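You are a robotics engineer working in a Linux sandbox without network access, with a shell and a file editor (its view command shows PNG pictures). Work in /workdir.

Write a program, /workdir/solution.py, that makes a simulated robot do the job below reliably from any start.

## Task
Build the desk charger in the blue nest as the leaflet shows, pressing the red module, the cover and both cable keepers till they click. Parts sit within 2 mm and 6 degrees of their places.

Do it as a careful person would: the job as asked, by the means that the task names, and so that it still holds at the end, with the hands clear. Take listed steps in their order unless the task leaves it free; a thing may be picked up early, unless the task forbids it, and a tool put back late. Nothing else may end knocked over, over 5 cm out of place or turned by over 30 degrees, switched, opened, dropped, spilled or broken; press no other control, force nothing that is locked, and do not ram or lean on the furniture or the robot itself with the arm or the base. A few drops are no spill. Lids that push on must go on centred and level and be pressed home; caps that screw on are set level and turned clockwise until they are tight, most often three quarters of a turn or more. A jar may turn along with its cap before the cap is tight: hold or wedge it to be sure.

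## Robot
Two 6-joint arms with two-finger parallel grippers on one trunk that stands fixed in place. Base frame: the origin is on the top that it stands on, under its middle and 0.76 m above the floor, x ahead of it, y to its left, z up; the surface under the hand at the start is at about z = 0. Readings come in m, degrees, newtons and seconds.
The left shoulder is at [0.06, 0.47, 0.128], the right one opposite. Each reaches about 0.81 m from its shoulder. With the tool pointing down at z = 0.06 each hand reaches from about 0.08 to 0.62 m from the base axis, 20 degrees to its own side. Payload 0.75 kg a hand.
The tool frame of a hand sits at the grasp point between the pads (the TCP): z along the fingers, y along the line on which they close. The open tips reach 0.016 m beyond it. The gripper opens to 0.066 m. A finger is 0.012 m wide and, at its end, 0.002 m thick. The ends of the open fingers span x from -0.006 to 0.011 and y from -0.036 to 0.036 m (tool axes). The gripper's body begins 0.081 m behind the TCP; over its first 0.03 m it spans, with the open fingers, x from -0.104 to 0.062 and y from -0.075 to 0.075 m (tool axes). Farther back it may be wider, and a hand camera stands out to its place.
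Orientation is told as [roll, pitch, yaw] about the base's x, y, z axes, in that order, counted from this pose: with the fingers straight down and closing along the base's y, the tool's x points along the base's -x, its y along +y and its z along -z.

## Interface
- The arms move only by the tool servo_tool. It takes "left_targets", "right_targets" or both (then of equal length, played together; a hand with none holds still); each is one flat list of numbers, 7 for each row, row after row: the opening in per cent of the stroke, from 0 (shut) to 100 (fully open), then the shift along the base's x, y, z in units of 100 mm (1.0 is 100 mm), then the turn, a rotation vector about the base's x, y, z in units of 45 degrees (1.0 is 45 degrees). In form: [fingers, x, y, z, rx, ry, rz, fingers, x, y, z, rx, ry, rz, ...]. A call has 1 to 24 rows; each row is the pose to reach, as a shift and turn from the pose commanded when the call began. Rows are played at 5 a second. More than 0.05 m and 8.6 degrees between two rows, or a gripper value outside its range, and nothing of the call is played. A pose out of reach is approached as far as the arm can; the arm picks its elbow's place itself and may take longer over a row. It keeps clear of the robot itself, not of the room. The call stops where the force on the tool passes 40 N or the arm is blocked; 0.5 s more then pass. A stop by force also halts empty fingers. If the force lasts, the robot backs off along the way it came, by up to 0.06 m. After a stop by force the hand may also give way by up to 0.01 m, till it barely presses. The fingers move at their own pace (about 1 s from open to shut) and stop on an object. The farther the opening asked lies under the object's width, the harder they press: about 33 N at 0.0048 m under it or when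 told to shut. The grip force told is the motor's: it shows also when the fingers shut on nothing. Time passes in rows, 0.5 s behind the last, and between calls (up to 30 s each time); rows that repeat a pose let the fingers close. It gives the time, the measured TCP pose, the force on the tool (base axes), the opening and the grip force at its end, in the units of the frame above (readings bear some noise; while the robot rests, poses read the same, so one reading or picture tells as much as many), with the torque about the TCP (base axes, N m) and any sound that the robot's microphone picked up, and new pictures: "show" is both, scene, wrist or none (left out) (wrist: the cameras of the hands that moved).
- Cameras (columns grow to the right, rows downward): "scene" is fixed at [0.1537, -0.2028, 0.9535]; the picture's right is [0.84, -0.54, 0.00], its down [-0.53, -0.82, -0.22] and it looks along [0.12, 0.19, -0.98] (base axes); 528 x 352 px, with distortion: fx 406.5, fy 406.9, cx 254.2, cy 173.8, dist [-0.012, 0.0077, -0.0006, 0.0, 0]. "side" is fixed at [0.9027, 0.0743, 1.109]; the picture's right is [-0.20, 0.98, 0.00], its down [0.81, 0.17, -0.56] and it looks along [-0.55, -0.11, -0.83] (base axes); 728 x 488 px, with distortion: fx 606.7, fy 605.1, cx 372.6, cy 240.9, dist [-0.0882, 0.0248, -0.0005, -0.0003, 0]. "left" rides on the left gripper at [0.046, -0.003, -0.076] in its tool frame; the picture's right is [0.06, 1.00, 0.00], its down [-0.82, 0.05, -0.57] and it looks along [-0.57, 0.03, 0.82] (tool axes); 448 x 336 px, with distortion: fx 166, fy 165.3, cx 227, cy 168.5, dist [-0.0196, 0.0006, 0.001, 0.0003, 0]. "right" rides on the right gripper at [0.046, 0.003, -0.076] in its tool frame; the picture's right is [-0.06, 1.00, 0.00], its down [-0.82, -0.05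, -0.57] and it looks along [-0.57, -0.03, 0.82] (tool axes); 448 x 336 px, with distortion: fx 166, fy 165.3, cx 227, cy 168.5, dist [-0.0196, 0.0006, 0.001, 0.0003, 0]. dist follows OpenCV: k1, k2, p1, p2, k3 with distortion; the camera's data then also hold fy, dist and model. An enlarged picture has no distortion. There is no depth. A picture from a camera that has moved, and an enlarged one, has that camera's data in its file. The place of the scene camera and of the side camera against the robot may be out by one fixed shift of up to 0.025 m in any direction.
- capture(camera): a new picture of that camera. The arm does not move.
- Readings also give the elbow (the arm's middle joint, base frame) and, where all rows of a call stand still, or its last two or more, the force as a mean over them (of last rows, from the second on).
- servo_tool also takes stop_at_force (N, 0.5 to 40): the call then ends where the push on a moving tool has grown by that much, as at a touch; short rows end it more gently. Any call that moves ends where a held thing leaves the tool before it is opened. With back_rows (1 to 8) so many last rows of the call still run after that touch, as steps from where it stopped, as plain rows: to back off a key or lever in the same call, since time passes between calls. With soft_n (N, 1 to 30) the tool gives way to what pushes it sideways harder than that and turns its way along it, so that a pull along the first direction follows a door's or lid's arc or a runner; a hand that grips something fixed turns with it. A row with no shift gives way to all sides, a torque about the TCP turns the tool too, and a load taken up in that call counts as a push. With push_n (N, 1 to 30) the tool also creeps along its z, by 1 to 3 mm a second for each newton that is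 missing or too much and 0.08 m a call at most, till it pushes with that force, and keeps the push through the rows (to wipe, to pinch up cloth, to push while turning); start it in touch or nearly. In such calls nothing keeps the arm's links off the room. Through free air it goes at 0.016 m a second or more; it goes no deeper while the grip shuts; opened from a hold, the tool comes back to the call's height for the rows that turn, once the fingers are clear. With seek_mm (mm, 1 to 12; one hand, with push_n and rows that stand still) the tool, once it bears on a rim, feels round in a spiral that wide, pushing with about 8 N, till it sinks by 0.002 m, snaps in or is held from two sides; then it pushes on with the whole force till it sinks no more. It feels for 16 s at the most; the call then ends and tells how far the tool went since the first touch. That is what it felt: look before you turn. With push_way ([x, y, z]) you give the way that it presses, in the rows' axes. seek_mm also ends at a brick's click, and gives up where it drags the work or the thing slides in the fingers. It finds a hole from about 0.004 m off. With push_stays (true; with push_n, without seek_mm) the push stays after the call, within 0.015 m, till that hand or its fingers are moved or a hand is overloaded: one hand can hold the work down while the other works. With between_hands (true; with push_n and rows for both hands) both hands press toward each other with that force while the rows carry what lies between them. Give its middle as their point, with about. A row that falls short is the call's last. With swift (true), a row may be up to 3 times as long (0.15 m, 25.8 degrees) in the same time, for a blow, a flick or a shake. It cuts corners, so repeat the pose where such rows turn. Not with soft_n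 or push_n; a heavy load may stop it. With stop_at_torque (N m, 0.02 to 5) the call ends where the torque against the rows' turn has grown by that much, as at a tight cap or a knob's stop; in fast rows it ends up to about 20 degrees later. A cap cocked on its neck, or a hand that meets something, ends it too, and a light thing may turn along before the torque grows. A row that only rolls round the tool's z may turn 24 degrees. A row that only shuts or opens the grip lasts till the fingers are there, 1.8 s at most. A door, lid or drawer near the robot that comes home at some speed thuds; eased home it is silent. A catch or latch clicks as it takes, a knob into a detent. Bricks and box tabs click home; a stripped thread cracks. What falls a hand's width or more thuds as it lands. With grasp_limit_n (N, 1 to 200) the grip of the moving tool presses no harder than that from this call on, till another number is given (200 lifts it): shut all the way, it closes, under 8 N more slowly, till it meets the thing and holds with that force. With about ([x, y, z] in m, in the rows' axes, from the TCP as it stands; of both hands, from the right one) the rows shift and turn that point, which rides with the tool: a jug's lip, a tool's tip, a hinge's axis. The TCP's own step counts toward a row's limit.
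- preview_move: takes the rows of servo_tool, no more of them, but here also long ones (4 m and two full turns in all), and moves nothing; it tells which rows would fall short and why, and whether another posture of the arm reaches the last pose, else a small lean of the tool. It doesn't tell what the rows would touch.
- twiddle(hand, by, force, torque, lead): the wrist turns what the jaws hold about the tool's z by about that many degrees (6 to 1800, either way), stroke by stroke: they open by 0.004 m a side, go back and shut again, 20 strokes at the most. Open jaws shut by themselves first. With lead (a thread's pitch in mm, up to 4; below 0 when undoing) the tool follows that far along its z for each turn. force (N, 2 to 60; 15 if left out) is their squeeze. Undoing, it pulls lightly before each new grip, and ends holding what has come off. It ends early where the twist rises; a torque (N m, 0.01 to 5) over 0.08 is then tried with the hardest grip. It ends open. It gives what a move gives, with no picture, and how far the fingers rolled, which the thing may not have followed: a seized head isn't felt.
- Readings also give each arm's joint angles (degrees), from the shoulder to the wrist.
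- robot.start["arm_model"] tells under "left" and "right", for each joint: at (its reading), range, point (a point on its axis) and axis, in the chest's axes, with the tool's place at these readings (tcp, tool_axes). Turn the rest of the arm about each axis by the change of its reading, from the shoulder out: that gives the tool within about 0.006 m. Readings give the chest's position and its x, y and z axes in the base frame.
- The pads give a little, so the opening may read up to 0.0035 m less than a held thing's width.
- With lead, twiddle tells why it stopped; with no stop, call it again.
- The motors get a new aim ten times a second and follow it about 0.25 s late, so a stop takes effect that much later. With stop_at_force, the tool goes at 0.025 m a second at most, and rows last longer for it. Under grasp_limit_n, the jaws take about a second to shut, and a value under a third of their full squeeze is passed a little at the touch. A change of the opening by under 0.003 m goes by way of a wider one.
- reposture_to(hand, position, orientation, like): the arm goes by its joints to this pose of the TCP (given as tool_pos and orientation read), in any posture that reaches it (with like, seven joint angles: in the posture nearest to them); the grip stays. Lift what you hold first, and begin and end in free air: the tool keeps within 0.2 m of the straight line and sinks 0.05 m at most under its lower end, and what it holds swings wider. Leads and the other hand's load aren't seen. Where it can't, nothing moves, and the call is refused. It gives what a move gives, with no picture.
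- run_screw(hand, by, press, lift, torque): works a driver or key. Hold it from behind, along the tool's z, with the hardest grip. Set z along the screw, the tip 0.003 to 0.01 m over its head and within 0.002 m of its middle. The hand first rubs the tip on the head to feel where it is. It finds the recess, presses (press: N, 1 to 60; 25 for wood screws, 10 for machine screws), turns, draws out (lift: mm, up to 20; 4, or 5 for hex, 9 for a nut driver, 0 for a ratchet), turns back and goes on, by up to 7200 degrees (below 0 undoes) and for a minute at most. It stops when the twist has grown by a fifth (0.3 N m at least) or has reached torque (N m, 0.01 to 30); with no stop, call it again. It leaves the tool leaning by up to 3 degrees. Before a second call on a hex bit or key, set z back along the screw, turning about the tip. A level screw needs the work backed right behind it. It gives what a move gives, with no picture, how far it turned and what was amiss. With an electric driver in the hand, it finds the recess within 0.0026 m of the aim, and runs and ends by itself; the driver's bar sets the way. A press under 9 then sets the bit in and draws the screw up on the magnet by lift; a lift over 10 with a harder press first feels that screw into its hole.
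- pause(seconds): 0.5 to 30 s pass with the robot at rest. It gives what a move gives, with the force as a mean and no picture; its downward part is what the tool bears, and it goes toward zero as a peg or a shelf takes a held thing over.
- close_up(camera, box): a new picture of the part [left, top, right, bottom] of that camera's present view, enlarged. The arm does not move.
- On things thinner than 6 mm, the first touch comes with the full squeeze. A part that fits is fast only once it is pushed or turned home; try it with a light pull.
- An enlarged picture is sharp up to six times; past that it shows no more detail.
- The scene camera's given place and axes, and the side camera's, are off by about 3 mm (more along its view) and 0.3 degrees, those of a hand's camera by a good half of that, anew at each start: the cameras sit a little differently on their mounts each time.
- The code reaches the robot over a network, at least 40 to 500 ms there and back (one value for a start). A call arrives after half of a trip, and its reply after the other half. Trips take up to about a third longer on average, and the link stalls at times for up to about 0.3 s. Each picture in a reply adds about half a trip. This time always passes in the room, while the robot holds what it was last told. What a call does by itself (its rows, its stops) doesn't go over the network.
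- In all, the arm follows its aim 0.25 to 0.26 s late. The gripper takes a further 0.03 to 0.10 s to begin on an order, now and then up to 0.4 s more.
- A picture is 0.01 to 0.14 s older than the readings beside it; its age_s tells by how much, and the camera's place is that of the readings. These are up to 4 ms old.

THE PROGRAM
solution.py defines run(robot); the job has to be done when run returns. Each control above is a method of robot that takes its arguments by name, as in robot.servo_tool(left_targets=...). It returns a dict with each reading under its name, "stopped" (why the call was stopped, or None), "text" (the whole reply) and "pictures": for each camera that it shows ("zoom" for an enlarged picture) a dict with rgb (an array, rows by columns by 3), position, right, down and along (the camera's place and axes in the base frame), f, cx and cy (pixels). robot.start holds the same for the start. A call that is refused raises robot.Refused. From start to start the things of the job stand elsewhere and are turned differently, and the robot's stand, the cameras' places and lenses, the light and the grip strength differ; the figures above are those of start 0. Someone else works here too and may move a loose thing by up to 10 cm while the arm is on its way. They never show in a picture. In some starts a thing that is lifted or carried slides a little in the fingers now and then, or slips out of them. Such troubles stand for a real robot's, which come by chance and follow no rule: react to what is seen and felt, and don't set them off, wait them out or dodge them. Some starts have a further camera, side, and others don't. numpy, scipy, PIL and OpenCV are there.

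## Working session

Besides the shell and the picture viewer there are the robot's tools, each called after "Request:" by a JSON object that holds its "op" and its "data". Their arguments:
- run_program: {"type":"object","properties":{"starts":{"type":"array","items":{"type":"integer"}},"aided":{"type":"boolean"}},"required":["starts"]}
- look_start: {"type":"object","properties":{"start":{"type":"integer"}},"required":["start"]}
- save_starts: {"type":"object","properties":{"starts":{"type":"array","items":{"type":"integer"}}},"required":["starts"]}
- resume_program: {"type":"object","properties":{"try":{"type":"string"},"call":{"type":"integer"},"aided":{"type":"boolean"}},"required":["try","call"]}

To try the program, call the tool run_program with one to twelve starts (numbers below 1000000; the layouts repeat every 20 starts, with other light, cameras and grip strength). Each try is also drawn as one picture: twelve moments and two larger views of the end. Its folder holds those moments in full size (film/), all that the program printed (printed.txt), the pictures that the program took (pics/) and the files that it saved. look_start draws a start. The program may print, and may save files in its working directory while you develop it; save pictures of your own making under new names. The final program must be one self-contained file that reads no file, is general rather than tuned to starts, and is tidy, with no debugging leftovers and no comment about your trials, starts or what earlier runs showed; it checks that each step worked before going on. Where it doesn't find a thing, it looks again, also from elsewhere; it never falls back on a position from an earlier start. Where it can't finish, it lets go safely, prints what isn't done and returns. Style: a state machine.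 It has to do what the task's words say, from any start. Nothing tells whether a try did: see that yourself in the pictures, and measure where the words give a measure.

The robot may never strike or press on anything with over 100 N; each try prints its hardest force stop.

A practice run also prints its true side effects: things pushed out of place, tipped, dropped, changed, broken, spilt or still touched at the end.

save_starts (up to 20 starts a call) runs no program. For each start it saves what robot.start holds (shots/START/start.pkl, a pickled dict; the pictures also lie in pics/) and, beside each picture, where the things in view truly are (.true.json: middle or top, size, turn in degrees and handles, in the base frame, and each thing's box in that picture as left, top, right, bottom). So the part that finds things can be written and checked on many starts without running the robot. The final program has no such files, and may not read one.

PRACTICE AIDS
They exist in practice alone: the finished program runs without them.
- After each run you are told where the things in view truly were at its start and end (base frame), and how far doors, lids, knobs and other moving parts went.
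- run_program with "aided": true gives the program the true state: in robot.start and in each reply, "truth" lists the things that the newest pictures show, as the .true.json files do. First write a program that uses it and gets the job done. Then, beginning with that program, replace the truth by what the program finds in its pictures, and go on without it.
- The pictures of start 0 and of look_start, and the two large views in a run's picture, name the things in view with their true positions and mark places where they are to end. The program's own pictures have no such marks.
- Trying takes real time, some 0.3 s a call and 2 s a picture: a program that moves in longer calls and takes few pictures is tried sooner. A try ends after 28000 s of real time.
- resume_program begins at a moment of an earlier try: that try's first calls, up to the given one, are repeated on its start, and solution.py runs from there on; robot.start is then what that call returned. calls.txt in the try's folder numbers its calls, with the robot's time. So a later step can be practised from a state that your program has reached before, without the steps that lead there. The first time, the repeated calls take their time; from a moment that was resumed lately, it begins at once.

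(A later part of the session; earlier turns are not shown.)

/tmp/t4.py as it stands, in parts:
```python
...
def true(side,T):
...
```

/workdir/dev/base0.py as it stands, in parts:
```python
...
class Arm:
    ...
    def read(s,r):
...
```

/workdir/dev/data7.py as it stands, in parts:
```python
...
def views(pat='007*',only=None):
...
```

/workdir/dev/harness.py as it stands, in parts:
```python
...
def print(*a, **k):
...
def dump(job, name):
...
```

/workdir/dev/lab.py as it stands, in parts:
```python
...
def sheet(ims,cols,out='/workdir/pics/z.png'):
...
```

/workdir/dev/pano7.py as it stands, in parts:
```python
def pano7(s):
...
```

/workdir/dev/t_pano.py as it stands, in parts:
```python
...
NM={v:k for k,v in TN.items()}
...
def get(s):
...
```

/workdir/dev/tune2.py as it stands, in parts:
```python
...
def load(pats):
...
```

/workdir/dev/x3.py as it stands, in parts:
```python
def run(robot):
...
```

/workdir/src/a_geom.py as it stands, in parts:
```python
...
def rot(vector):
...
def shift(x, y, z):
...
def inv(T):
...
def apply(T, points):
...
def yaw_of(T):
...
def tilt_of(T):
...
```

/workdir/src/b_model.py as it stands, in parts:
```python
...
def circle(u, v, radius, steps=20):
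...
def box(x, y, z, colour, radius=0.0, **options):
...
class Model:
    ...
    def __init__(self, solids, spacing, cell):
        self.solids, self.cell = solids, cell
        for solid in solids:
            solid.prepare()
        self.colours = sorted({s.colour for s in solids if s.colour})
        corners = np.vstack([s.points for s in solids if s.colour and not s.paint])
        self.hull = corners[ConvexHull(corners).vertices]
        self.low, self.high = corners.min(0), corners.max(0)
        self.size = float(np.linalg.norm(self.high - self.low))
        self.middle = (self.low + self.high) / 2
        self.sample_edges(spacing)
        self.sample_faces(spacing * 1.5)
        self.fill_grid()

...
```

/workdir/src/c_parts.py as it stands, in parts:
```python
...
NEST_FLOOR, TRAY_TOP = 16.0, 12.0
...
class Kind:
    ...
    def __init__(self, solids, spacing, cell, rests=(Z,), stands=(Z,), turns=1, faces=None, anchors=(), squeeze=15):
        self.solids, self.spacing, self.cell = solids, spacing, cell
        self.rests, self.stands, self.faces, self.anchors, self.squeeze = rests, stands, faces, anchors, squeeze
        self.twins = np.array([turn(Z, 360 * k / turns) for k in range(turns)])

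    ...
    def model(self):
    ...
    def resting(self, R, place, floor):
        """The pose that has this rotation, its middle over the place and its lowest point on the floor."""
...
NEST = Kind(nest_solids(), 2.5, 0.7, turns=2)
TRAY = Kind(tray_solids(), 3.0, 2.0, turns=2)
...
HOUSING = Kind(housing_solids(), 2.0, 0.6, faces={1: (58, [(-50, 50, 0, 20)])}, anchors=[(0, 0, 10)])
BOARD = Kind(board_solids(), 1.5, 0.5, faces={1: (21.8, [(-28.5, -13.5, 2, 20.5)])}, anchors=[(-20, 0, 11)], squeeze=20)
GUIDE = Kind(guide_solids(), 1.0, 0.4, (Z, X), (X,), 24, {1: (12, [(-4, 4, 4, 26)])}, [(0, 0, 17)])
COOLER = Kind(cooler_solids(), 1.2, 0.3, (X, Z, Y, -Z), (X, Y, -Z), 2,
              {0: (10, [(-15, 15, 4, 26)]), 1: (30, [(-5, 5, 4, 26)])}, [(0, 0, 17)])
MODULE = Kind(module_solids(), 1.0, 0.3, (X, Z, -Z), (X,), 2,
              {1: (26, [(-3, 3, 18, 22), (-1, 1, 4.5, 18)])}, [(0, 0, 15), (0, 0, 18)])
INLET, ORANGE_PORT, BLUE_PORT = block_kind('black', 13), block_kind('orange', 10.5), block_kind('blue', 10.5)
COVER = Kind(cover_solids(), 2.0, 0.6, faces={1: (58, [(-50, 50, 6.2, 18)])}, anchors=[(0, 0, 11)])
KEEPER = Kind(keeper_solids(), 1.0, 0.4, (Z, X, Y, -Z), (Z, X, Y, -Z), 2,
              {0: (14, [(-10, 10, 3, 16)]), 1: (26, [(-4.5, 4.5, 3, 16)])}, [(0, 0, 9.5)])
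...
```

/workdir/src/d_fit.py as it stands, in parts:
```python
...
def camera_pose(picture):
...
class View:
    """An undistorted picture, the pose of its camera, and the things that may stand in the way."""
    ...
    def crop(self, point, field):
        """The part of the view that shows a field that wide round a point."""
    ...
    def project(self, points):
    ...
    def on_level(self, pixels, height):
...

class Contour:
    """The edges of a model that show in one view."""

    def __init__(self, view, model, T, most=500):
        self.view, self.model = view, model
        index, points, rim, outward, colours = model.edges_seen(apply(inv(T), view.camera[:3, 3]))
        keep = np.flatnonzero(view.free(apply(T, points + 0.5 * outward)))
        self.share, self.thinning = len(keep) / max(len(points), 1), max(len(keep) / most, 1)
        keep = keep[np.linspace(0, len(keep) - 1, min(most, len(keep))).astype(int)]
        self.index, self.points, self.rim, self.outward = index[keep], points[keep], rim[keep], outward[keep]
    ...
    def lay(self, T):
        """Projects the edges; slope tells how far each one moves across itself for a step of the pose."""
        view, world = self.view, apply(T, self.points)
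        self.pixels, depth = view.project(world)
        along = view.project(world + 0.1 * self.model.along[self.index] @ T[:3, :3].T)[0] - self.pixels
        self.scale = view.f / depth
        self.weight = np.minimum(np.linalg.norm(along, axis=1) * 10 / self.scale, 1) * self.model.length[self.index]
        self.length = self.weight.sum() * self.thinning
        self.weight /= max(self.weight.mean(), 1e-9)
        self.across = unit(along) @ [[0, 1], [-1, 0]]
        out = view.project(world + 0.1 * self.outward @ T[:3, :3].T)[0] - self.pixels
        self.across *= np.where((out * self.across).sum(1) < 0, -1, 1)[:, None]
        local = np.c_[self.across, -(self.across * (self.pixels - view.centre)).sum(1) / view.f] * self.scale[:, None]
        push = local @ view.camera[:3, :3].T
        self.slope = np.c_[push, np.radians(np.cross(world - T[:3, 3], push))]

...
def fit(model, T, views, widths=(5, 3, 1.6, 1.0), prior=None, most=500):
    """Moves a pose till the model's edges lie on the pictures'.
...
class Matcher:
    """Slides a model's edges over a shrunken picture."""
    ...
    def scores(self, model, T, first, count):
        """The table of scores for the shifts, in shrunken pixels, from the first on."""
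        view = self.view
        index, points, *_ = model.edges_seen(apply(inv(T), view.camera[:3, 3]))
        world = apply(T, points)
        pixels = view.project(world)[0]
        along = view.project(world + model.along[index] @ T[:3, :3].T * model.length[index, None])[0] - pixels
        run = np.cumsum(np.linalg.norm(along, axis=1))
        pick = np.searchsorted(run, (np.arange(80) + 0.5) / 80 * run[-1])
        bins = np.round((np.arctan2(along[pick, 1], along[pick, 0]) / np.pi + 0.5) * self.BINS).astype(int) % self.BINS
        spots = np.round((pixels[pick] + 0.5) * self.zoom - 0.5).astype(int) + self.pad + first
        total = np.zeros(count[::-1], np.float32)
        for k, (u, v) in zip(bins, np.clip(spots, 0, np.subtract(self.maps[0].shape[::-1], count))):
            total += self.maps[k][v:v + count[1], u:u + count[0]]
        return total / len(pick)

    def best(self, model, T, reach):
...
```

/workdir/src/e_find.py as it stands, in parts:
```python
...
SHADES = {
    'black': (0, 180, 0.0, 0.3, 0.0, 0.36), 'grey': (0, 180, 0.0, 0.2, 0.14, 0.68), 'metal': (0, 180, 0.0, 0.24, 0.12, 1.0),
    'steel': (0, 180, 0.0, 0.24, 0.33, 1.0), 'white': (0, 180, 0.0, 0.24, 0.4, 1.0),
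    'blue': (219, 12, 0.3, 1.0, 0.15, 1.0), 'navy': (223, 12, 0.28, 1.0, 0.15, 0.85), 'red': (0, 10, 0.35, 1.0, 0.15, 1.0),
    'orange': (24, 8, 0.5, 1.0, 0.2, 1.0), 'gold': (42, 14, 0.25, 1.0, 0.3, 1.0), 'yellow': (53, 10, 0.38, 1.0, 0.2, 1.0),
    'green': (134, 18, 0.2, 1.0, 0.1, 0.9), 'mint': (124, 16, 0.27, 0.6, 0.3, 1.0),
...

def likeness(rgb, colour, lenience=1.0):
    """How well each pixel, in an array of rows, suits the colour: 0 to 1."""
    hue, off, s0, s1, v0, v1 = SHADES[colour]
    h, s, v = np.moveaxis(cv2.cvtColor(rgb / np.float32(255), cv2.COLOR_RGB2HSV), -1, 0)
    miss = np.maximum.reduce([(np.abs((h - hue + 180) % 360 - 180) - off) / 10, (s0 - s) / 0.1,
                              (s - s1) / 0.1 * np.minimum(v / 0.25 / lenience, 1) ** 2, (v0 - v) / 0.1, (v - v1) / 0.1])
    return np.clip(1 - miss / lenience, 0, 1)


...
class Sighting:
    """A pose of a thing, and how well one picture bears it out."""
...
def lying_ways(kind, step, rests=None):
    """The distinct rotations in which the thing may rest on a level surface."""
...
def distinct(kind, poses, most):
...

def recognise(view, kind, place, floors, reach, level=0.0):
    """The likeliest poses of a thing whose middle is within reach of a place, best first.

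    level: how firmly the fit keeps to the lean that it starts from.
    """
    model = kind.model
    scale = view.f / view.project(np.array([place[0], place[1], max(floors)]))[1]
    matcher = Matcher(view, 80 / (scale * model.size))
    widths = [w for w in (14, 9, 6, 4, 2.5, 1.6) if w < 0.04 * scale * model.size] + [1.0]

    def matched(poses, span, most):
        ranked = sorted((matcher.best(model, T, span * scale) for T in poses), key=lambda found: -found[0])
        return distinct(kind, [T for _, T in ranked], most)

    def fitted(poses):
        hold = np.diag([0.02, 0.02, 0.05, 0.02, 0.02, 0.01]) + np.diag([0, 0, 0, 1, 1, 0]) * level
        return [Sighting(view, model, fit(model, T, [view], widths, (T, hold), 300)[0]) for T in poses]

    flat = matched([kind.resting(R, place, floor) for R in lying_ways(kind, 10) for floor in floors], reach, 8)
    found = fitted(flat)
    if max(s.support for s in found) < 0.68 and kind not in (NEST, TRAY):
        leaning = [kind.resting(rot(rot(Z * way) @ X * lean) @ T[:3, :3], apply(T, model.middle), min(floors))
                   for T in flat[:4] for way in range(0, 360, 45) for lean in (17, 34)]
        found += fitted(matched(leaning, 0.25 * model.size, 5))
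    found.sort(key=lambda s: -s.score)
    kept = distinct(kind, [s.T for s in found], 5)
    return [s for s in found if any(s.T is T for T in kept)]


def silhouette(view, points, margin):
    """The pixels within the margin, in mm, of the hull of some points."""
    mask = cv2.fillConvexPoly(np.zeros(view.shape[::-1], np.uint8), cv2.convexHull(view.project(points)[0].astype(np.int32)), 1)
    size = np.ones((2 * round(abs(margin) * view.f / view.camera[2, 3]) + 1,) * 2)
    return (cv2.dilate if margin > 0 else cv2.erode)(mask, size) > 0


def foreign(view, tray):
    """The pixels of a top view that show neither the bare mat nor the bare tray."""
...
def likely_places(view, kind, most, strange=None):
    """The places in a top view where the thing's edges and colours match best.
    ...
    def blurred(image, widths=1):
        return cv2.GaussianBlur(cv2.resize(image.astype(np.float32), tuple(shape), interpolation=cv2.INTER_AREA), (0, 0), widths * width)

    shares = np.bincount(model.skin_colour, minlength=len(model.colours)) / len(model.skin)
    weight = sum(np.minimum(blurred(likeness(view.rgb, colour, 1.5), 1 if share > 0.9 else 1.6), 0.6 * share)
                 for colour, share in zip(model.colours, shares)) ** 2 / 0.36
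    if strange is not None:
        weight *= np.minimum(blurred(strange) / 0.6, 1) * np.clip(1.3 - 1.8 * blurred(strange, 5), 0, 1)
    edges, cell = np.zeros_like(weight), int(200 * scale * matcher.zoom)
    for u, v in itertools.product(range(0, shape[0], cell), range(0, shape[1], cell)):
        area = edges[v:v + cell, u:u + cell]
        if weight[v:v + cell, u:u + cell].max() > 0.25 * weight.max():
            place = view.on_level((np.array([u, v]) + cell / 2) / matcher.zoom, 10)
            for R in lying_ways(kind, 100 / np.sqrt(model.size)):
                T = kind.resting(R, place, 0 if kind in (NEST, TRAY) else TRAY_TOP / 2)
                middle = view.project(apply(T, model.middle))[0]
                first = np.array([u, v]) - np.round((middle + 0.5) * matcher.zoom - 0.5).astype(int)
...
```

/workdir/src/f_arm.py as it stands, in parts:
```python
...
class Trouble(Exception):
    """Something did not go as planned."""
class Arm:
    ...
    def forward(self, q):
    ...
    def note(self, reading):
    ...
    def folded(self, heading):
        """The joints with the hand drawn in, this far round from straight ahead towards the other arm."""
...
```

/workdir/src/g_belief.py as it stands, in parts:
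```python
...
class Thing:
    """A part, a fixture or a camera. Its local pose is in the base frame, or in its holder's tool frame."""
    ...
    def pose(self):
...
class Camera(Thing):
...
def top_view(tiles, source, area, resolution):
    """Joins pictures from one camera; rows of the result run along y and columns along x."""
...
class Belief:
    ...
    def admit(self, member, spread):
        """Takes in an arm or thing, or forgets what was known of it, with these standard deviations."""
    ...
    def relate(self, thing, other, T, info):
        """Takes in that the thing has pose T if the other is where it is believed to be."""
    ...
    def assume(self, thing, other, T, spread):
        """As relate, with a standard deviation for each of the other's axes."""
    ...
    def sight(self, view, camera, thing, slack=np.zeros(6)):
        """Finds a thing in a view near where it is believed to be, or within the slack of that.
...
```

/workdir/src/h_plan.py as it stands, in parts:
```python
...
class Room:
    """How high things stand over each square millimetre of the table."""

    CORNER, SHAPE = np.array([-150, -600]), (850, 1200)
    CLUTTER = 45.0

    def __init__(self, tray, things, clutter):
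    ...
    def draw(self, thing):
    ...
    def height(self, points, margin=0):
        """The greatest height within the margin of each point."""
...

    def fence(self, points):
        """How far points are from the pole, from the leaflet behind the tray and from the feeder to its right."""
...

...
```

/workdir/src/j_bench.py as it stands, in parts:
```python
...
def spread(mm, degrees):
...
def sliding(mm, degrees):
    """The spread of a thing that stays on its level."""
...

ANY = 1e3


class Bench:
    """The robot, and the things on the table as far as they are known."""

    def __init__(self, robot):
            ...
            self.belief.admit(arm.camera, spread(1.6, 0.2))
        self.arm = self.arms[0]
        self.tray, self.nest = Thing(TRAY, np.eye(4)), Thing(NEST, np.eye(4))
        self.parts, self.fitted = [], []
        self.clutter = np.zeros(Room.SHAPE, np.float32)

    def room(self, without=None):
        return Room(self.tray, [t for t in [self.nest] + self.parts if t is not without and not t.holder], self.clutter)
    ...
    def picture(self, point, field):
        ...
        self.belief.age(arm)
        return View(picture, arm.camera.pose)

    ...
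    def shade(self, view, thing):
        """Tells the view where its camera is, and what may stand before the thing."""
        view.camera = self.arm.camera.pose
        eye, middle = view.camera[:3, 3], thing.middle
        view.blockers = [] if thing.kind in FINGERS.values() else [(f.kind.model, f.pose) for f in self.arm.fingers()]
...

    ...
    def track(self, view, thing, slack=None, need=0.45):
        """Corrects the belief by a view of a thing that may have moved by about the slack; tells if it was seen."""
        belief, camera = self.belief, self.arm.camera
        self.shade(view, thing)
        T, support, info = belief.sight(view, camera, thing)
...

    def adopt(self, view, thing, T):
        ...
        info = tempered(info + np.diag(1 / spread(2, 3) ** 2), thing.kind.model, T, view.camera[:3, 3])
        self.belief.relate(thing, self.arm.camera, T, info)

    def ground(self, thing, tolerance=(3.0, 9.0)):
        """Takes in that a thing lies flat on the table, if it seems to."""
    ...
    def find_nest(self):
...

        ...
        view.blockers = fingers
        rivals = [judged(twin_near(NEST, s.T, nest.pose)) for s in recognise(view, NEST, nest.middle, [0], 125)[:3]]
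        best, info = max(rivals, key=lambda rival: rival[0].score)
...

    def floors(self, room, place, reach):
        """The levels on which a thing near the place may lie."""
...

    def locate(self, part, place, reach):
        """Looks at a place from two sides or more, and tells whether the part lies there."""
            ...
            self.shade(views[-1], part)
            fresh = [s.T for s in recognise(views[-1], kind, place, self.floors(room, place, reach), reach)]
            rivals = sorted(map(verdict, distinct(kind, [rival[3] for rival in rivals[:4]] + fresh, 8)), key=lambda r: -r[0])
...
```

View /workdir/pics/z.png

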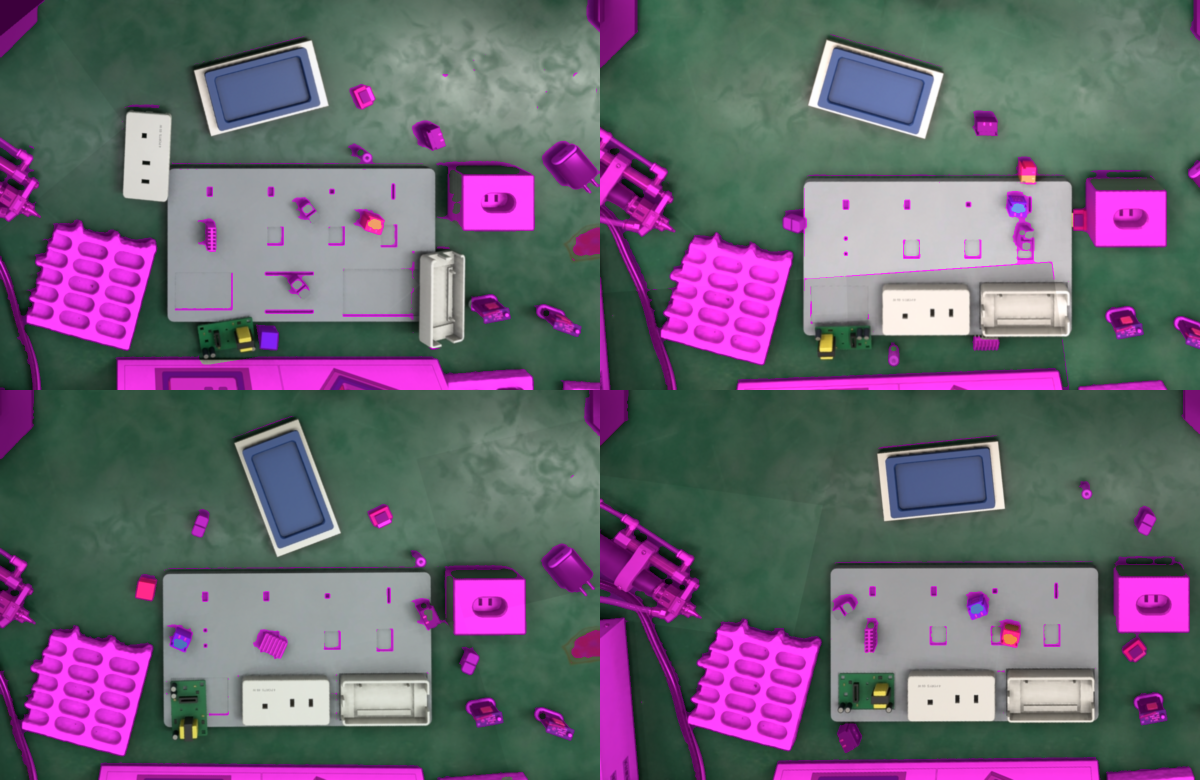

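```bash
cd /workdir; python - <<'E'
p='src/e_find.py'; s=open(p).read()
s=s.replace("np.diag([0, 0, 0, 1, 1, 0]) * level","np.diag([0, 0, 1, 1, 1, 0]) * firmness").replace("reach, level=0.0):","reach, firmness=0.0):")
s=s.replace("level: how firmly the fit keeps to the lean that it starts from.","firmness: how much the fit keeps to the height and lean that it starts from.")
s=s.replace("cell = np.zeros_like(weight), int(200 * scale * matcher.zoom)","cell = np.zeros_like(weight), int(0.21 * view.f * matcher.zoom)")
open(p,'w').write(s)

p='src/j_bench.py'; s=open(p).read()
s=s.replace('''ANY = 1e3

''','''ANY = 1e3
WORK_AREA = box((70, 590), (-420, 400), (0,), None).points
SEARCH_ORDER = [HOUSING, COVER, BOARD, ORANGE_PORT, BLUE_PORT, MODULE, GUIDE, KEEPER, KEEPER, INLET, COOLER]

''')
s=s.replace('''        self.arm = self.arms[0]
''','''        self.arm = self.arms[0]
        pictures = robot.start['pictures']
        self.overheads = [Camera(name, pictures[name], camera_pose(pictures[name])) for name in ('scene', 'side') if name in pictures]
        for camera in self.overheads:
            self.belief.admit(camera, spread(15, 0.3))
''')
s=s.replace("self.parts, self.fitted = [], []\n","self.parts, self.fitted, self.missing, self.refuted = [], [], [Thing(kind, np.eye(4)) for kind in SEARCH_ORDER], []\n")
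s=s.replace("return View(picture, arm.camera.pose)","return View(picture, arm.camera.pose, arm.camera)")
s=s.replace('''        view.camera = self.arm.camera.pose
        eye''','''        view.camera = view.source.pose @ view.mount
        eye''')
s=s.replace("belief, camera = self.belief, self.arm.camera\n        self.shade","belief, camera = self.belief, view.source\n        self.shade")
s=s.replace("self.belief.relate(thing, self.arm.camera, T, info)","self.belief.relate(thing, view.source, T, info)")
s+='''
    def find_fixtures(self, view):
        """Finds the tray and the nest in a top view."""
        for fixture in (self.tray, self.nest):
            kind, view.camera = fixture.kind, view.source.pose @ view.mount
            rivals = [recognise(view.crop(place, kind.model.size + 110), kind, place, [0], 25, (0, 0, 0, 99, 99, 0))[0]
                      for place in likely_places(view, kind, 2)]
            best = max(rivals, key=lambda rival: rival.score, default=None)
            if best is None or best.support < 0.35:
                raise Trouble('the tray or the nest is not in sight')
            fixture.local = best.T
            self.belief.admit(fixture, spread(30, 10))
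            self.belief.assume(fixture, view.source, best.T, (1.5, 1.5, 4, 0.3, 0.3, 0.3))
            self.ground(fixture, (60, 15))

    def lose(self, part):
        self.parts.remove(part)
        self.missing = sorted(self.missing + [part], key=lambda thing: SEARCH_ORDER.index(thing.kind))

    def judge(self, view, part):
        """How well a view bears out that a part lies near where it is believed to be."""
        self.shade(view, part)
        near = view.crop(part.middle, part.kind.model.size + 30)
        return Sighting(near, part.kind.model, self.belief.sight(near, view.source, part, sliding(1, 2))[0])

    def scan(self, view):
        """Checks the loose parts that a top view shows, and looks in it for the missing ones."""
        for part in [part for part in self.parts if part not in self.fitted]:
            seen = self.judge(view, part)
            if seen.share > 0.7 and (seen.support < 0.3 or seen.colour < 0.4):
                self.lose(part)
        spots = view.on_level(np.moveaxis(np.indices(view.shape[::-1])[::-1], 0, -1), 0)
        strange = foreign(view, self.tray) & (self.room().fence(spots) > 0)
        for thing in [self.nest] + self.parts:
            strange &= ~silhouette(view, apply(thing.pose, thing.kind.model.hull), 3)
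        for part in list(self.missing):
            if self.spot(view, part, strange):
                strange &= ~silhouette(view, apply(part.pose, part.kind.model.hull), 3)
        if view.source in self.overheads:
            strange &= ~silhouette(view, apply(self.tray.pose, TRAY.model.hull), 3)
            cells = Room.cells(spots[cv2.morphologyEx(strange.astype(np.uint8), cv2.MORPH_OPEN, np.ones((7, 7))) > 0])
            self.clutter = np.zeros(Room.SHAPE, np.float32)
            self.clutter[cells[:, 0], cells[:, 1]] = 1

    def spot(self, view, part, strange):
        """Looks for a missing part among the strange pixels of a top view; tells if it was found."""
        kind, size, room, rivals = part.kind, part.kind.model.size, self.room(), []
        for place in likely_places(view, kind, 6, strange if size < 60 else None):
            part.local = shift(*(place - part.middle)) @ part.local
            self.shade(view, part)
            seen = recognise(view.crop(place, size + 40), kind, place, self.floors(room, place, 0.3 * size), 10, (0, 0, 1, 0.2, 0.2, 0))[0]
            doubts = sum(other is kind and np.linalg.norm((spot - place)[:2]) < 20 for other, spot in self.refuted)
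            if seen.support > 0.3 and seen.colour > 0.5:
                rivals.append((seen.score - 0.2 * doubts, seen.T))
                if rivals[-1][0] > 0.3:
                    break
        if not rivals:
            return False
        part.local = max(rivals, key=lambda rival: rival[0])[1]
        self.belief.admit(part, spread(30, 10))
        self.belief.assume(part, view.source, part.local, spread(1.5, 4))
        self.missing.remove(part)
        self.parts.append(part)
        return True
'''
open(p,'w').write(s)
p='src/e_find.py'; s=open(p).read()
s=s.replace("reach, firmness=0.0):","reach, firmness=(0,) * 6):").replace("np.diag([0.02, 0.02, 0.05, 0.02, 0.02, 0.01]) + np.diag([0, 0, 1, 1, 1, 0]) * firmness","np.diag(np.add([0.02, 0.02, 0.05, 0.02, 0.02, 0.01], firmness))")
s=s.replace("firmness: how much the fit keeps to the height and lean that it starts from.","firmness: for each axis, how much the fit keeps to the resting pose that it starts from.")
open(p,'w').write(s)
E
cat >> dev/t_pano.py <<'E'
class FR:
    start=pickle.load(open('/workdir/shots/0/start.pkl','rb'))
def bench_for(s):
    if s<20:
        exec(open('/workdir/dev/pano7.py').read(),globals()); e,full,L=pano7(s); e['camera']=camera_pose(e); cam=Camera('scene',e,e['camera']); e['truth']={}
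        for t in json.load(open('/workdir/shots/%d/pics/000_scene.true.json'%s)): e['truth'].setdefault(t['name'],[]).append(t)
    else: cam,e=get(s)
    b=Bench(FR); b.overheads=[cam]; b.belief.admit(cam,spread(15,.3))
    for a in b.arms: a.note(a.forward(a.folded(150)))
    return b,top_view([e],cam,WORK_AREA,1.5),e
E
cat > dev/t_scan.py <<'E'
exec(open('/workdir/dev/t_pano.py').read())
old=recognise; LOG=[]
def recognise(view,kind,place,*a):
    r=old(view,kind,place,*a); LOG.append((kind,place,r[0])); return r
ALL=[]
for s in map(int,sys.argv[1:]):
    b,v,e=bench_for(s); t0=time.time(); LOG.clear()
    b.find_fixtures(v); b.scan(v); out=[]
    off=b.nest.middle-np.array(e['truth']['assembly nest'][0]['centre'])*1000; off[2]=0
    for p in b.parts:
        k=p.kind; t=min(e['truth'][NM[k]],key=lambda t:np.linalg.norm(np.array(t['centre'])*1000-p.middle+off))
        d=np.linalg.norm(np.array(t['centre'])*1000-p.middle+off); per=360/len(k.twins)
        dy=(yaw_of(p.pose)-t['yaw']+180*(k is INLET)+per/2)%per-per/2; dt=tilt_of(p.pose)-t['tilt']
        if d>4.5 or abs(dt)>12 or (t['tilt']<45 and abs(dy)>12): out.append('%s d%.0f y%.0f t%.0f/%.0f'%(NM[k][:9],d,dy,tilt_of(p.pose),t['tilt']))
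    for k,pl,r in LOG:
        if k is not TRAY: ALL.append((NM[k],min(np.linalg.norm((np.array(t['centre'])*1000-pl+off)[:2]) for t in e['truth'][NM[k]])<14,r.score,r.support,r.colour))
    print(s,'%.0fs n%d'%(time.time()-t0,len(LOG)),'MISSING' if b.missing else '',[NM[p.kind] for p in b.missing] or '','; '.join(out),flush=True)
pickle.dump(ALL,open('/tmp/all%s.pkl'%sys.argv[1],'wb'))
E
export OMP_NUM_THREADS=1 OPENBLAS_NUM_THREADS=1; head -c 300 shots/0/pics/000_scene.true.json; python dev/t_scan.py $(seq 20 29) 0 14 > /tmp/o1 2>&1 & python dev/t_scan.py $(seq 30 39) 3 8 > /tmp/o2 2>&1; wait; cat /tmp/o1 /tmp/o2
```

```text
{"time_s": 0.0, "things": [{"name": "assembly nest", "centre": [0.19, -0.075, 0.011], "size": [0.16, 0.09, 0.021], "yaw": -76.0, "tilt": 0, "foot_top_z": [0.0, 0.021], "box": [197, 169, 274, 243]}, {"name": "lower housing", "centre": [0.46, 0.158, 0.021], "size": [0.112, 0.058, 0.02], "yaw": 179.0, 20 24s n32   control m d16 y2 t17/90; mains inl d230 y86 t76/0; cooling b d271 y24 t75/0
21 18s n21   lower hou d9 y-0 t2/0; top cover d10 y-0 t2/0; main boar d9 y-0 t0/0; blue port d12 y1 t177/0; cooling b d5 y-43 t76/90
22 19s n30   top cover d8 y-1 t2/0; blue port d1 y-0 t178/0; control m d5 y-0 t2/0; mains inl d4 y-0 t165/0; cooling b d14 y-89 t77/90
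23 17s n27   top cover d9 y1 t2/0; blue port d1 y-0 t180/0; control m d7 y1 t21/0; cable kee d3 y26 t72/90; cooling b d14 y-88 t70/90
24 20s n24   blue port d2 y2 t177/0; control m d13 y1 t16/90; cable kee d3 y0 t13/0; cooling b d216 y87 t85/90
25 16s n23   main boar d14 y0 t2/0; blue port d2 y1 t178/0; control m d12 y47 t2/90; cable kee d5 y1 t23/0; cooling b d136 y51 t99/90
26 17s n19   blue port d13 y1 t180/0; mains inl d318 y88 t76/0; cooling b d16 y-90 t97/90
27 23s n35   orange po d4 y1 t15/0; blue port d2 y-1 t177/0; control m d7 y1 t19/0; mains inl d396 y115 t81/0; cooling b d388 y89 t98/98
28 18s n21   lower hou d11 y-0 t2/0; blue port d1 y-1 t178/0
29 19s n23   main boar d9 y-0 t1/0; blue port d2 y-1 t180/0; cooling b d86 y-16 t90/0
Traceback (most recent call last):
  File "/workdir/dev/t_scan.py", line 7, in <module>
    b,v,e=bench_for(s); t0=time.time(); LOG.clear()
          ~~~~~~~~~^^^
  File "<string>", line 18, in bench_for
TypeError: string indices must be integers, not 'str'
30 20s n22   top cover d8 y-1 t3/0; blue port d1 y-1 t178/0; light gui d9 y2 t29/2; cable kee d3 y0 t14/0; cable kee d4 y-75 t105/90
31 21s n29   lower hou d11 y-0 t2/0; blue port d2 y0 t178/0; control m d12 y1 t18/90; light gui d2 y-5 t103/90; cable kee d3 y0 t16/0; mains inl d4 y19 t98/0; cooling b d8 y-72 t99/90
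32 18s n26   top cover d8 y-0 t2/0; main boar d9 y-0 t0/0; blue port d1 y0 t179/0; control m d12 y0 t12/90; cable kee d4 y-7 t107/90; mains inl d1 y-1 t178/0
33 23s n34 MISSING ['mains inlet'] blue port d4 y-1 t165/0; control m d12 y0 t12/90; cooling b d16 y-90 t104/90
34 21s n25 MISSING ['mains inlet'] lower hou d3 y-179 t2/0; main boar d6 y-0 t25/25; blue port d1 y1 t179/0; cooling b d286 y-1 t84/53
35 16s n25   blue port d3 y-3 t175/0; cable kee d4 y0 t12/0; cable kee d91 y-63 t73/0; mains inl d153 y102 t90/0; cooling b d5 y76 t93/90
36 18s n29   lower hou d11 y0 t3/0; blue port d1 y-178 t76/0; control m d2 y-9 t78/90; mains inl d2 y-1 t178/0
37 19s n28   main boar d13 y0 t1/0; blue port d13 y0 t179/0; light gui d5 y3 t17/2; cable kee d3 y0 t13/0; cable kee d2 y0 t15/0; mains inl d6 y156 t88/0; cooling b d13 y89 t96/90
38 21s n28   lower hou d3 y-180 t1/0; main boar d8 y-1 t2/0; cooling b d13 y87 t67/90
39 20s n25   lower hou d3 y180 t0/0; main boar d9 y-1 t2/0; blue port d1 y0 t179/0; control m d6 y30 t98/90
Traceback (most recent call last):
  File "/workdir/dev/t_scan.py", line 7, in <module>
    b,v,e=bench_for(s); t0=time.time(); LOG.clear()
          ~~~~~~~~~^^^
  File "<string>", line 18, in bench_for
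TypeError: string indices must be integers, not 'str'
```

```bash
cd /workdir; sed -i "s#000_scene.true.json'%s)): e#000_scene.true.json'%s))['things']: e#" dev/t_pano.py; cat > /tmp/b.py <<'E'
exec(open('/workdir/dev/t_pano.py').read())
ims=[]
for s,ks in ((22,(COOLER,BLUE_PORT)),(24,(COOLER,MODULE)),(25,(COOLER,MODULE)),(26,(INLET,COOLER)),(27,(INLET,COOLER)),(20,(INLET,COOLER))):
    b,v,e=bench_for(s); b.find_fixtures(v); v.camera=v.source.pose@v.mount
    off=b.nest.middle-np.array(e['truth']['assembly nest'][0]['centre'])*1000; off[2]=0
    for k in ks:
        t=e['truth'][NM[k]][0]; c=np.array(t['centre'])*1000+off; fl=t['foot_top_z'][0]*1000
        w=v.crop(c,56); F=recognise(w,k,c,[fl],2,(0,0,1,.2,.2,0))[0]
        ims.append(draw(w,k.model,F.T,'%d s%.2f c%.2f %.2f t%.0f/%.0f'%(s,F.support,F.colour,F.score,tilt_of(F.T),t['tilt']),2.5))
sheet(ims,6)
E
python /tmp/b.py
```

```text
(no output)
```

View /workdir/pics/z.png

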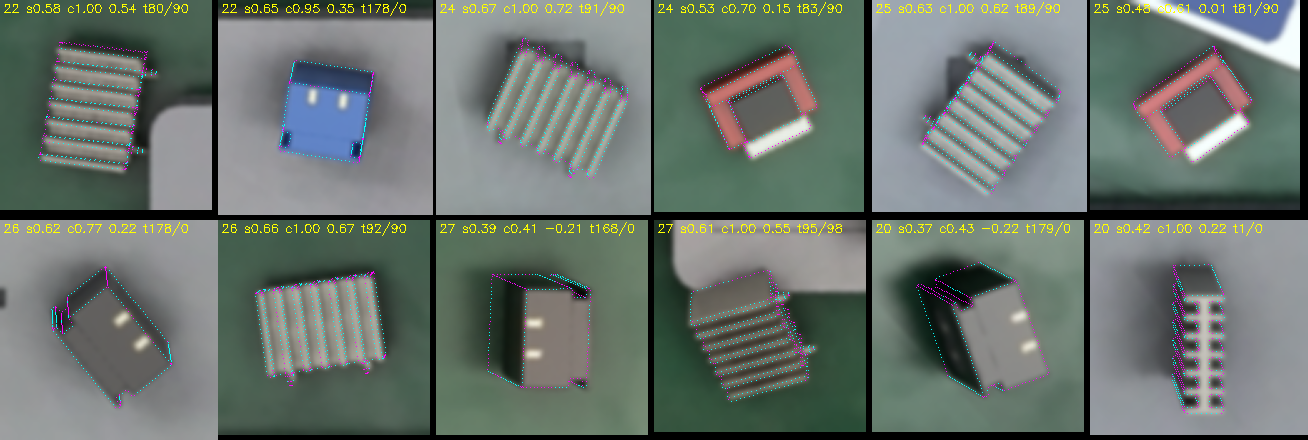

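```bash
cd /workdir; python - <<'E'
p='src/e_find.py'; s=open(p).read()
s=s.replace('''}


def likeness(rgb, colour, lenience=1.0):
    """How well each pixel, in an array of rows, suits the colour: 0 to 1."""
    hue, off, s0, s1, v0, v1 = SHADES[colour]
''','''    'gleam': (45, 40, 0.03, 0.3, 0.7, 1.0),
}
# How some colours look where they mirror the lamps, and how much that counts.
SHEENS = {'black': ('grey', 0.7), 'gold': ('gleam', 1.0)}


def likeness(rgb, colour, lenience=1.0):
    """How well each pixel, in an array of rows, suits the colour: 0 to 1."""
    hue, off, s0, s1, v0, v1 = SHADES[colour]
''').replace('''    return np.clip(1 - miss / lenience, 0, 1)
''','''    sheen, credit = SHEENS.get(colour, (None, 0))
    return np.clip(1 - miss / lenience, credit and credit * likeness(rgb, sheen, lenience), 1)
''')
a=s.index('def recognise'); b=s.index('def silhouette')
s=s[:a]+'''def recognise(view, kind, place, reach, room=None, firmness=(0,) * 6):
    """The likeliest poses of a thing whose middle is within reach of a place, best first.

    room: what the thing may lie or lean on; without it, it is flat on the table.
    firmness: for each axis, how much the fit keeps to the resting pose that it starts from.
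    """
    model, floors = kind.model, room.floors(place, reach + 0.3 * kind.model.size) if room else [0]
    scale = view.f / view.project(np.array([place[0], place[1], max(floors)]))[1]
    matcher = Matcher(view, 80 / (scale * model.size))
    widths = [w for w in (14, 9, 6, 4, 2.5, 1.6) if w < 0.04 * scale * model.size] + [1.0]

    def matched(poses, span, most):
        ranked = sorted((matcher.best(model, T, span * scale) for T in poses), key=lambda found: -found[0])
        return distinct(kind, (T for _, T in ranked if not room or room.bears(model, T)), most)

    def fitted(poses):
        hold = np.diag(np.add([0.02, 0.02, 0.05, 0.02, 0.02, 0.01], firmness))
        return [Sighting(view, model, fit(model, T, [view], widths, (T, hold), 300)[0]) for T in poses]

    level = [kind.resting(R, place, floor) for R in lying_ways(kind, 10) for floor in floors]
    found = fitted(matched(level, reach, 8))
    if len(floors) > 1 and max([0] + [s.support for s in found]) < 0.68:
        ranked = sorted((matcher.best(model, T, reach * scale) for T in level[::len(floors)]), key=lambda found: -found[0])
        leaning = [kind.resting(rot(rot(Z * way) @ X * lean) @ T[:3, :3], apply(T, model.middle), min(floors))
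                   for T in distinct(kind, [T for _, T in ranked], 4) for way in range(0, 360, 45) for lean in (17, 34)]
        found += fitted(matched(leaning, 0.25 * model.size, 5))
    found.sort(key=lambda s: -s.score)
    kept = distinct(kind, [s.T for s in found], 5)
    return [s for s in found if any(s.T is T for T in kept)]


'''+s[b:]
open(p,'w').write(s)
p='src/d_fit.py'; s=open(p).read()
s=s.replace("        return total / len(pick)\n","        return total / len(pick) * np.sqrt(run[-1] * depth.mean() / view.f / (5 * model.size))\n").replace("        pixels = view.project(world)[0]\n        along = view.project(world + model.along","        pixels, depth = view.project(world)\n        along = view.project(world + model.along")
open(p,'w').write(s)
p='src/h_plan.py'; s=open(p).read()
s=s.replace('''    def fence(self''','''    def floors(self, place, reach):
        """The levels on which a thing near the place may lie."""
        around = place[:2] + np.vstack([circle(0, 0, reach, 8), circle(0, 0, reach / 2, 6)])
        return sorted({min(self.LEVELS, key=lambda level: abs(level - height)) for height in self.height(around)})

    def bears(self, model, T):
        """Whether a thing could be at rest in this pose: neither sunk into what is there nor hovering over it."""
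        points = apply(T, model.skin[::3])
        over = points[:, 2] - self.height(points)
        lowest = points[:, 2] < points[:, 2].min() + 7
        return np.mean(over < -5) < 0.12 and np.mean(over[lowest] < 11) > 0.3 and over.min() < 6

    def fence(self''').replace("    CLUTTER = 45.0\n","    CLUTTER, LEVELS = 45.0, (0, TRAY_TOP, NEST_FLOOR + 7, NEST_FLOOR + 20, NEST_FLOOR + 36)\n")
open(p,'w').write(s)
p='src/j_bench.py'; s=open(p).read()
a=s.index('    def floors('); b=s.index('    def locate(')
s=s[:a]+s[b:]
s=s.replace("recognise(view, NEST, nest.middle, [0], 125)","recognise(view, NEST, nest.middle, 125)")
s=s.replace("recognise(views[-1], kind, place, self.floors(room, place, reach), reach)","recognise(views[-1], kind, place, reach, room)")
s=s.replace("kind, place, [0], 25, (0, 0, 0, 99, 99, 0))[0]","kind, place, 25, None, (0, 0, 0, 99, 99, 0))[0]")
s=s.replace('''            seen = recognise(view.crop(place, size + 40), kind, place, self.floors(room, place, 0.3 * size), 10, (0, 0, 1, 0.2, 0.2, 0))[0]
            doubts = sum(other is kind and np.linalg.norm((spot - place)[:2]) < 20 for other, spot in self.refuted)
            if seen.support > 0.3 and seen.colour > 0.5:
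                rivals.append((seen.score - 0.2 * doubts, seen.T))
                if rivals[-1][0] > 0.3:
                    break
''','''            doubts = sum(other is kind and np.linalg.norm((spot - place)[:2]) < 20 for other, spot in self.refuted)
            rivals += [(seen.score - 0.2 * doubts, seen.T)
                       for seen in recognise(view.crop(place, size + 40), kind, place, 10, room, (0, 0, 1, 0.2, 0.2, 0))
                       if seen.support > 0.3 and seen.colour > 0.5]
            if any(score > 0.4 for score, _ in rivals):
                break
''')
open(p,'w').write(s)
p='dev/t_scan.py'; s=open(p).read()
s=s.replace("LOG.append((kind,place,r[0]))","LOG.extend((kind,place,x) for x in r[:1])")
open(p,'w').write(s)
E
export OMP_NUM_THREADS=1 OPENBLAS_NUM_THREADS=1; python dev/t_scan.py $(seq 20 29) 0 14 > /tmp/o1 2>&1 & python dev/t_scan.py $(seq 30 39) 3 8 > /tmp/o2 2>&1; wait; cat /tmp/o1 /tmp/o2
```

```text
20 26s n45   cooling b d280 y21 t90/0
21 25s n41   top cover d5 y0 t1/0; blue port d2 y-1 t179/0; cooling b d5 y-43 t77/90
22 18s n28   blue port d1 y-0 t178/0; control m d5 y-0 t2/0; cooling b d14 y-89 t77/90
23 19s n42   control m d5 y0 t0/0; cable kee d3 y26 t72/90
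24 20s n28   blue port d2 y2 t177/0; cable kee d3 y0 t13/0
25 20s n38   blue port d2 y1 t178/0
26 19s n26   blue port d1 y1 t178/0
27 25s n45   blue port d2 y-1 t177/0; control m d5 y0 t1/0; mains inl d396 y115 t80/0; cooling b d113 y73 t72/98
28 20s n21   
29 22s n38   cooling b d86 y-16 t90/0
0 31s n50   top cover d13 y-1 t4/10; cooling b d260 y-36 t79/0
14 32s n53   orange po d2 y-14 t85/0; blue port d1 y0 t179/0; cable kee d148 y19 t124/28; cable kee d154 y20 t173/28; cooling b d187 y-88 t19/53
30 23s n37   cable kee d3 y0 t14/0; cable kee d4 y-75 t105/90
31 22s n34   cable kee d3 y0 t16/0
32 24s n41   blue port d1 y0 t179/0; cable kee d131 y-50 t97/90; cooling b d24 y0 t91/90
33 22s n36   blue port d2 y-1 t177/0; cooling b d13 y90 t97/90
34 30s n47   blue port d1 y1 t179/0; cable kee d1 y3 t6/28; cable kee d150 y15 t156/28; cooling b d133 y0 t98/53
35 19s n31   blue port d3 y-3 t175/0; cable kee d4 y0 t12/0; cable kee d95 y35 t175/0; mains inl d153 y101 t90/0; cooling b d15 y89 t90/90
36 18s n29   blue port d1 y-178 t76/0
37 22s n28   blue port d2 y2 t175/0; light gui d5 y3 t17/2; cable kee d3 y0 t13/0; cooling b d13 y89 t96/90
38 22s n30   
39 21s n31   blue port d1 y0 t179/0; cooling b d5 y-59 t87/90
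3 31s n46   blue port d1 y-0 t90/0; control m d5 y0 t1/0; cable kee d3 y31 t71/90
8 27s n40 MISSING ['main board'] blue port d1 y-0 t180/0; mains inl d415 y-22 t89/0; cooling b d412 y-54 t92/90
```

```bash
cd /workdir; cat > /tmp/b.py <<'E'
exec(open('/workdir/dev/t_pano.py').read())
ims=[]
for s,ks in ((22,(COOLER,)),(33,(COOLER,)),(29,(COOLER,)),(27,(INLET,)),(35,(INLET,KEEPER)),(34,(KEEPER,COOLER)),(32,(KEEPER,))):
    b,v,e=bench_for(s); b.find_fixtures(v); v.camera=v.source.pose@v.mount
    off=b.nest.middle-np.array(e['truth']['assembly nest'][0]['centre'])*1000; off[2]=0
    for k in ks:
      for t in e['truth'][NM[k]]:
        c=np.array(t['centre'])*1000+off
        w=v.crop(c,k.model.size+40); F=recognise(w,k,c,10,b.room(),(0,0,1,.2,.2,0))[0]; G=recognise(w,k,c,2,b.room(),(0,0,1,.2,.2,0))[0]
        m=Matcher(w,1); print(s,NM[k],'match best %.2f near %.2f'%(m.best(k.model,F.T,1)[0],m.best(k.model,G.T,1)[0]),'score %.2f %.2f'%(F.score,G.score))
        ims.append(draw(w,k.model,F.T,'%d s%.2f c%.2f %.2f t%.0f/%.0f'%(s,F.support,F.colour,F.score,tilt_of(F.T),t['tilt']),1.8))
sheet(ims,6)
E
python /tmp/b.py
```

```text
22 cooling block match best 0.73 near 0.70 score 0.72 0.51
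33 cooling block match best 0.81 near 0.61 score 0.66 0.58
29 cooling block match best 0.59 near 0.59 score 0.23 0.23
27 mains inlet match best 0.52 near 0.52 score 0.17 0.17
35 mains inlet match best 0.39 near 0.46 score 0.14 0.11
35 cable keeper match best 0.44 near 0.44 score 0.30 0.30
35 cable keeper match best 0.61 near 0.61 score 0.53 0.53
34 cable keeper match best 0.59 near 0.61 score 0.49 0.47
34 cable keeper match best 0.30 near 0.30 score 0.19 0.19
34 cooling block match best 0.48 near 0.40 score 0.23 0.16
32 cable keeper match best 0.45 near 0.45 score 0.35 0.35
32 cable keeper match best 0.51 near 0.41 score 0.30 0.23
```

View /workdir/pics/z.png

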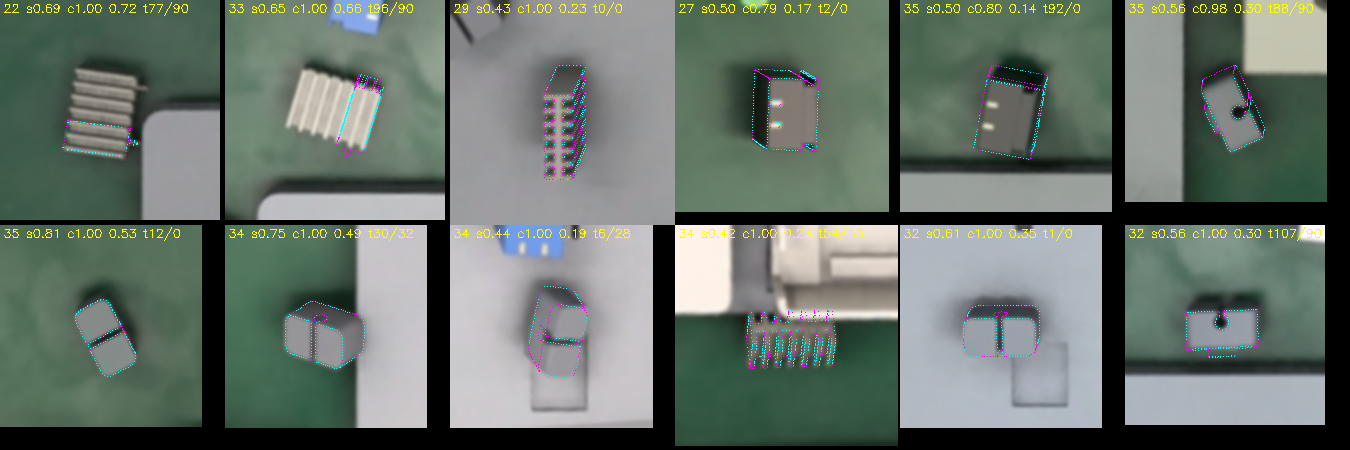

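```bash
cd /workdir; python - <<'E'
p='src/d_fit.py'; s=open(p).read()
s=s.replace('''class Contour:
''','''def unstacked(pixels, along, cell):
    """The length that each piece of edge counts for, where several may lie on one another in the picture."""
    lengths, cells = np.linalg.norm(along, axis=1), (pixels // cell).astype(np.int64)
    upright = np.abs(along[:, 0]) > np.abs(along[:, 1])
    group = np.unique((cells[:, 0] * 100000 + cells[:, 1]) * 2 + upright, return_inverse=True)[1]
    return lengths * np.minimum(1, 1.4 * cell / (np.bincount(group, lengths)[group] + 1e-9))


class Contour:
''')
s=s.replace('''        self.weight = np.minimum(np.linalg.norm(along, axis=1) * 10 / self.scale, 1) * self.model.length[self.index]
''','''        pieces = 10 * along * self.model.length[self.index, None]
        self.weight = unstacked(self.pixels, pieces, max(2.5, self.model.spacing * self.scale.mean())) / self.scale
''')
s=s.replace("run = np.cumsum(np.linalg.norm(along, axis=1))","run = np.cumsum(unstacked(pixels, along, 2.5 / self.zoom))")
open(p,'w').write(s)
p='src/b_model.py'; s=open(p).read()
s=s.replace("self.solids, self.cell = solids, cell","self.solids, self.spacing, self.cell = solids, spacing, cell")
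open(p,'w').write(s)
p='src/j_bench.py'; s=open(p).read()
a=s.index("        for part in list(self.missing):")
s=s[:a]+'''        for large in (True, False):
            kinds = dict.fromkeys(part.kind for part in self.missing if (part.kind.model.size > 60) == large)
            offers = [offer for kind in kinds for offer in self.offers(view, kind, strange)]
            for _, kind, T in sorted(offers, key=lambda offer: -offer[0]):
                part = next((part for part in self.missing if part.kind is kind), None)
                hull = apply(T, kind.model.hull)
                if part and not any(self.overlap(other, apply(T, kind.model.middle), kind) for other in self.parts):
                    self.enter(part, T, view.source)
                    strange &= ~silhouette(view, hull, 3)
        if view.source in self.overheads:
            cells = Room.cells(spots[cv2.morphologyEx(strange.astype(np.uint8), cv2.MORPH_OPEN, np.ones((9, 9))) > 0])
            self.clutter = np.zeros(Room.SHAPE, np.float32)
            self.clutter[cells[:, 0], cells[:, 1]] = 1

    @staticmethod
    def overlap(thing, middle, kind):
        model, local = thing.kind.model, apply(inv(thing.pose), middle)
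        return np.linalg.norm(local - np.clip(local, model.low, model.high)) < 0.16 * kind.model.size

    def enter(self, part, T, camera):
        part.local = T
        self.belief.admit(part, spread(30, 10))
        self.belief.assume(part, camera, T, spread(1.5, 4))
        self.missing.remove(part)
        self.parts.append(part)

    def offers(self, view, kind, strange):
        """Scores, with kind and pose, for where a missing part may be among the strange pixels of a top view."""
        size, room, offers = kind.model.size, self.room(), []
        for place in likely_places(view, kind, 7, strange if size < 60 else None):
            self.shade(view, Thing(kind, shift(*(place - kind.model.middle))))
            doubts = sum(other is kind and np.linalg.norm((spot - place)[:2]) < 20 for other, spot in self.refuted)
            for seen in recognise(view.crop(place, size + 40), kind, place, 10, room, (0, 0, 1, 0.2, 0.2, 0))[:2]:
                inner, near, far = (silhouette(view, apply(seen.T, kind.model.hull), margin) for margin in (-1, 2, 8))
                if seen.support > 0.3 and seen.colour > 0.5:
                    alone = strange[inner].mean() - 1.5 * strange[far & ~near].mean()
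                    offers.append((seen.score + 0.4 * alone - 0.25 * doubts, kind, seen.T))
            if len(distinct(kind, [T for score, _, T in offers if score > 0.65], 2)) >= SEARCH_ORDER.count(kind):
                break
        return offers
'''
open(p,'w').write(s)
E
export OMP_NUM_THREADS=1 OPENBLAS_NUM_THREADS=1; python dev/t_scan.py $(seq 20 29) 0 14 > /tmp/o1 2>&1 & python dev/t_scan.py $(seq 30 39) 3 8 > /tmp/o2 2>&1; wait; cat /tmp/o1 /tmp/o2 | sed -E 's/blue port d[0-3] y-?[0-9] t1[78].\/0;?//'
```

```text
20 28s n51   
21 21s n33   top cover d5 y0 t1/0; cooling b d5 y37 t94/90; 
22 21s n39   cooling b d8 y53 t72/90; control m d5 y-0 t2/0; 
23 20s n41   control m d5 y0 t0/0
24 21s n33   cable kee d3 y0 t13/0; 
25 18s n33   
26 21s n33 MISSING ['cable keeper'] 
27 26s n49   control m d5 y-0 t1/0; 
28 21s n33   control m d7 y43 t95/90
29 24s n47   
0 24s n43   
14 27s n48    cable kee d2 y-1 t15/28
30 24s n40   cable kee d3 y-0 t14/0; cable kee d4 y2 t105/90
31 22s n38   cable kee d3 y0 t16/0
32 21s n38    cable kee d4 y-3 t108/90
33 25s n47   
34 30s n47   main boar d6 y0 t25/25;  cable kee d1 y2 t9/28
35 19s n39   cooling b d6 y-79 t90/90; cable kee d4 y0 t12/0;  mains inl d2 y-3 t177/0
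36 22s n43   cooling b d5 y89 t90/90; 
37 21s n35   cable kee d3 y0 t13/0; 
38 22s n34   
39 19s n27 MISSING ['cable keeper'] cooling b d5 y-69 t88/90; 
3 24s n37 MISSING ['cable keeper'] control m d5 y0 t1/0; 
8 24s n45 MISSING ['main board'] lower hou d5 y-0 t1/0;  mains inl d102 y-170 t92/0
```

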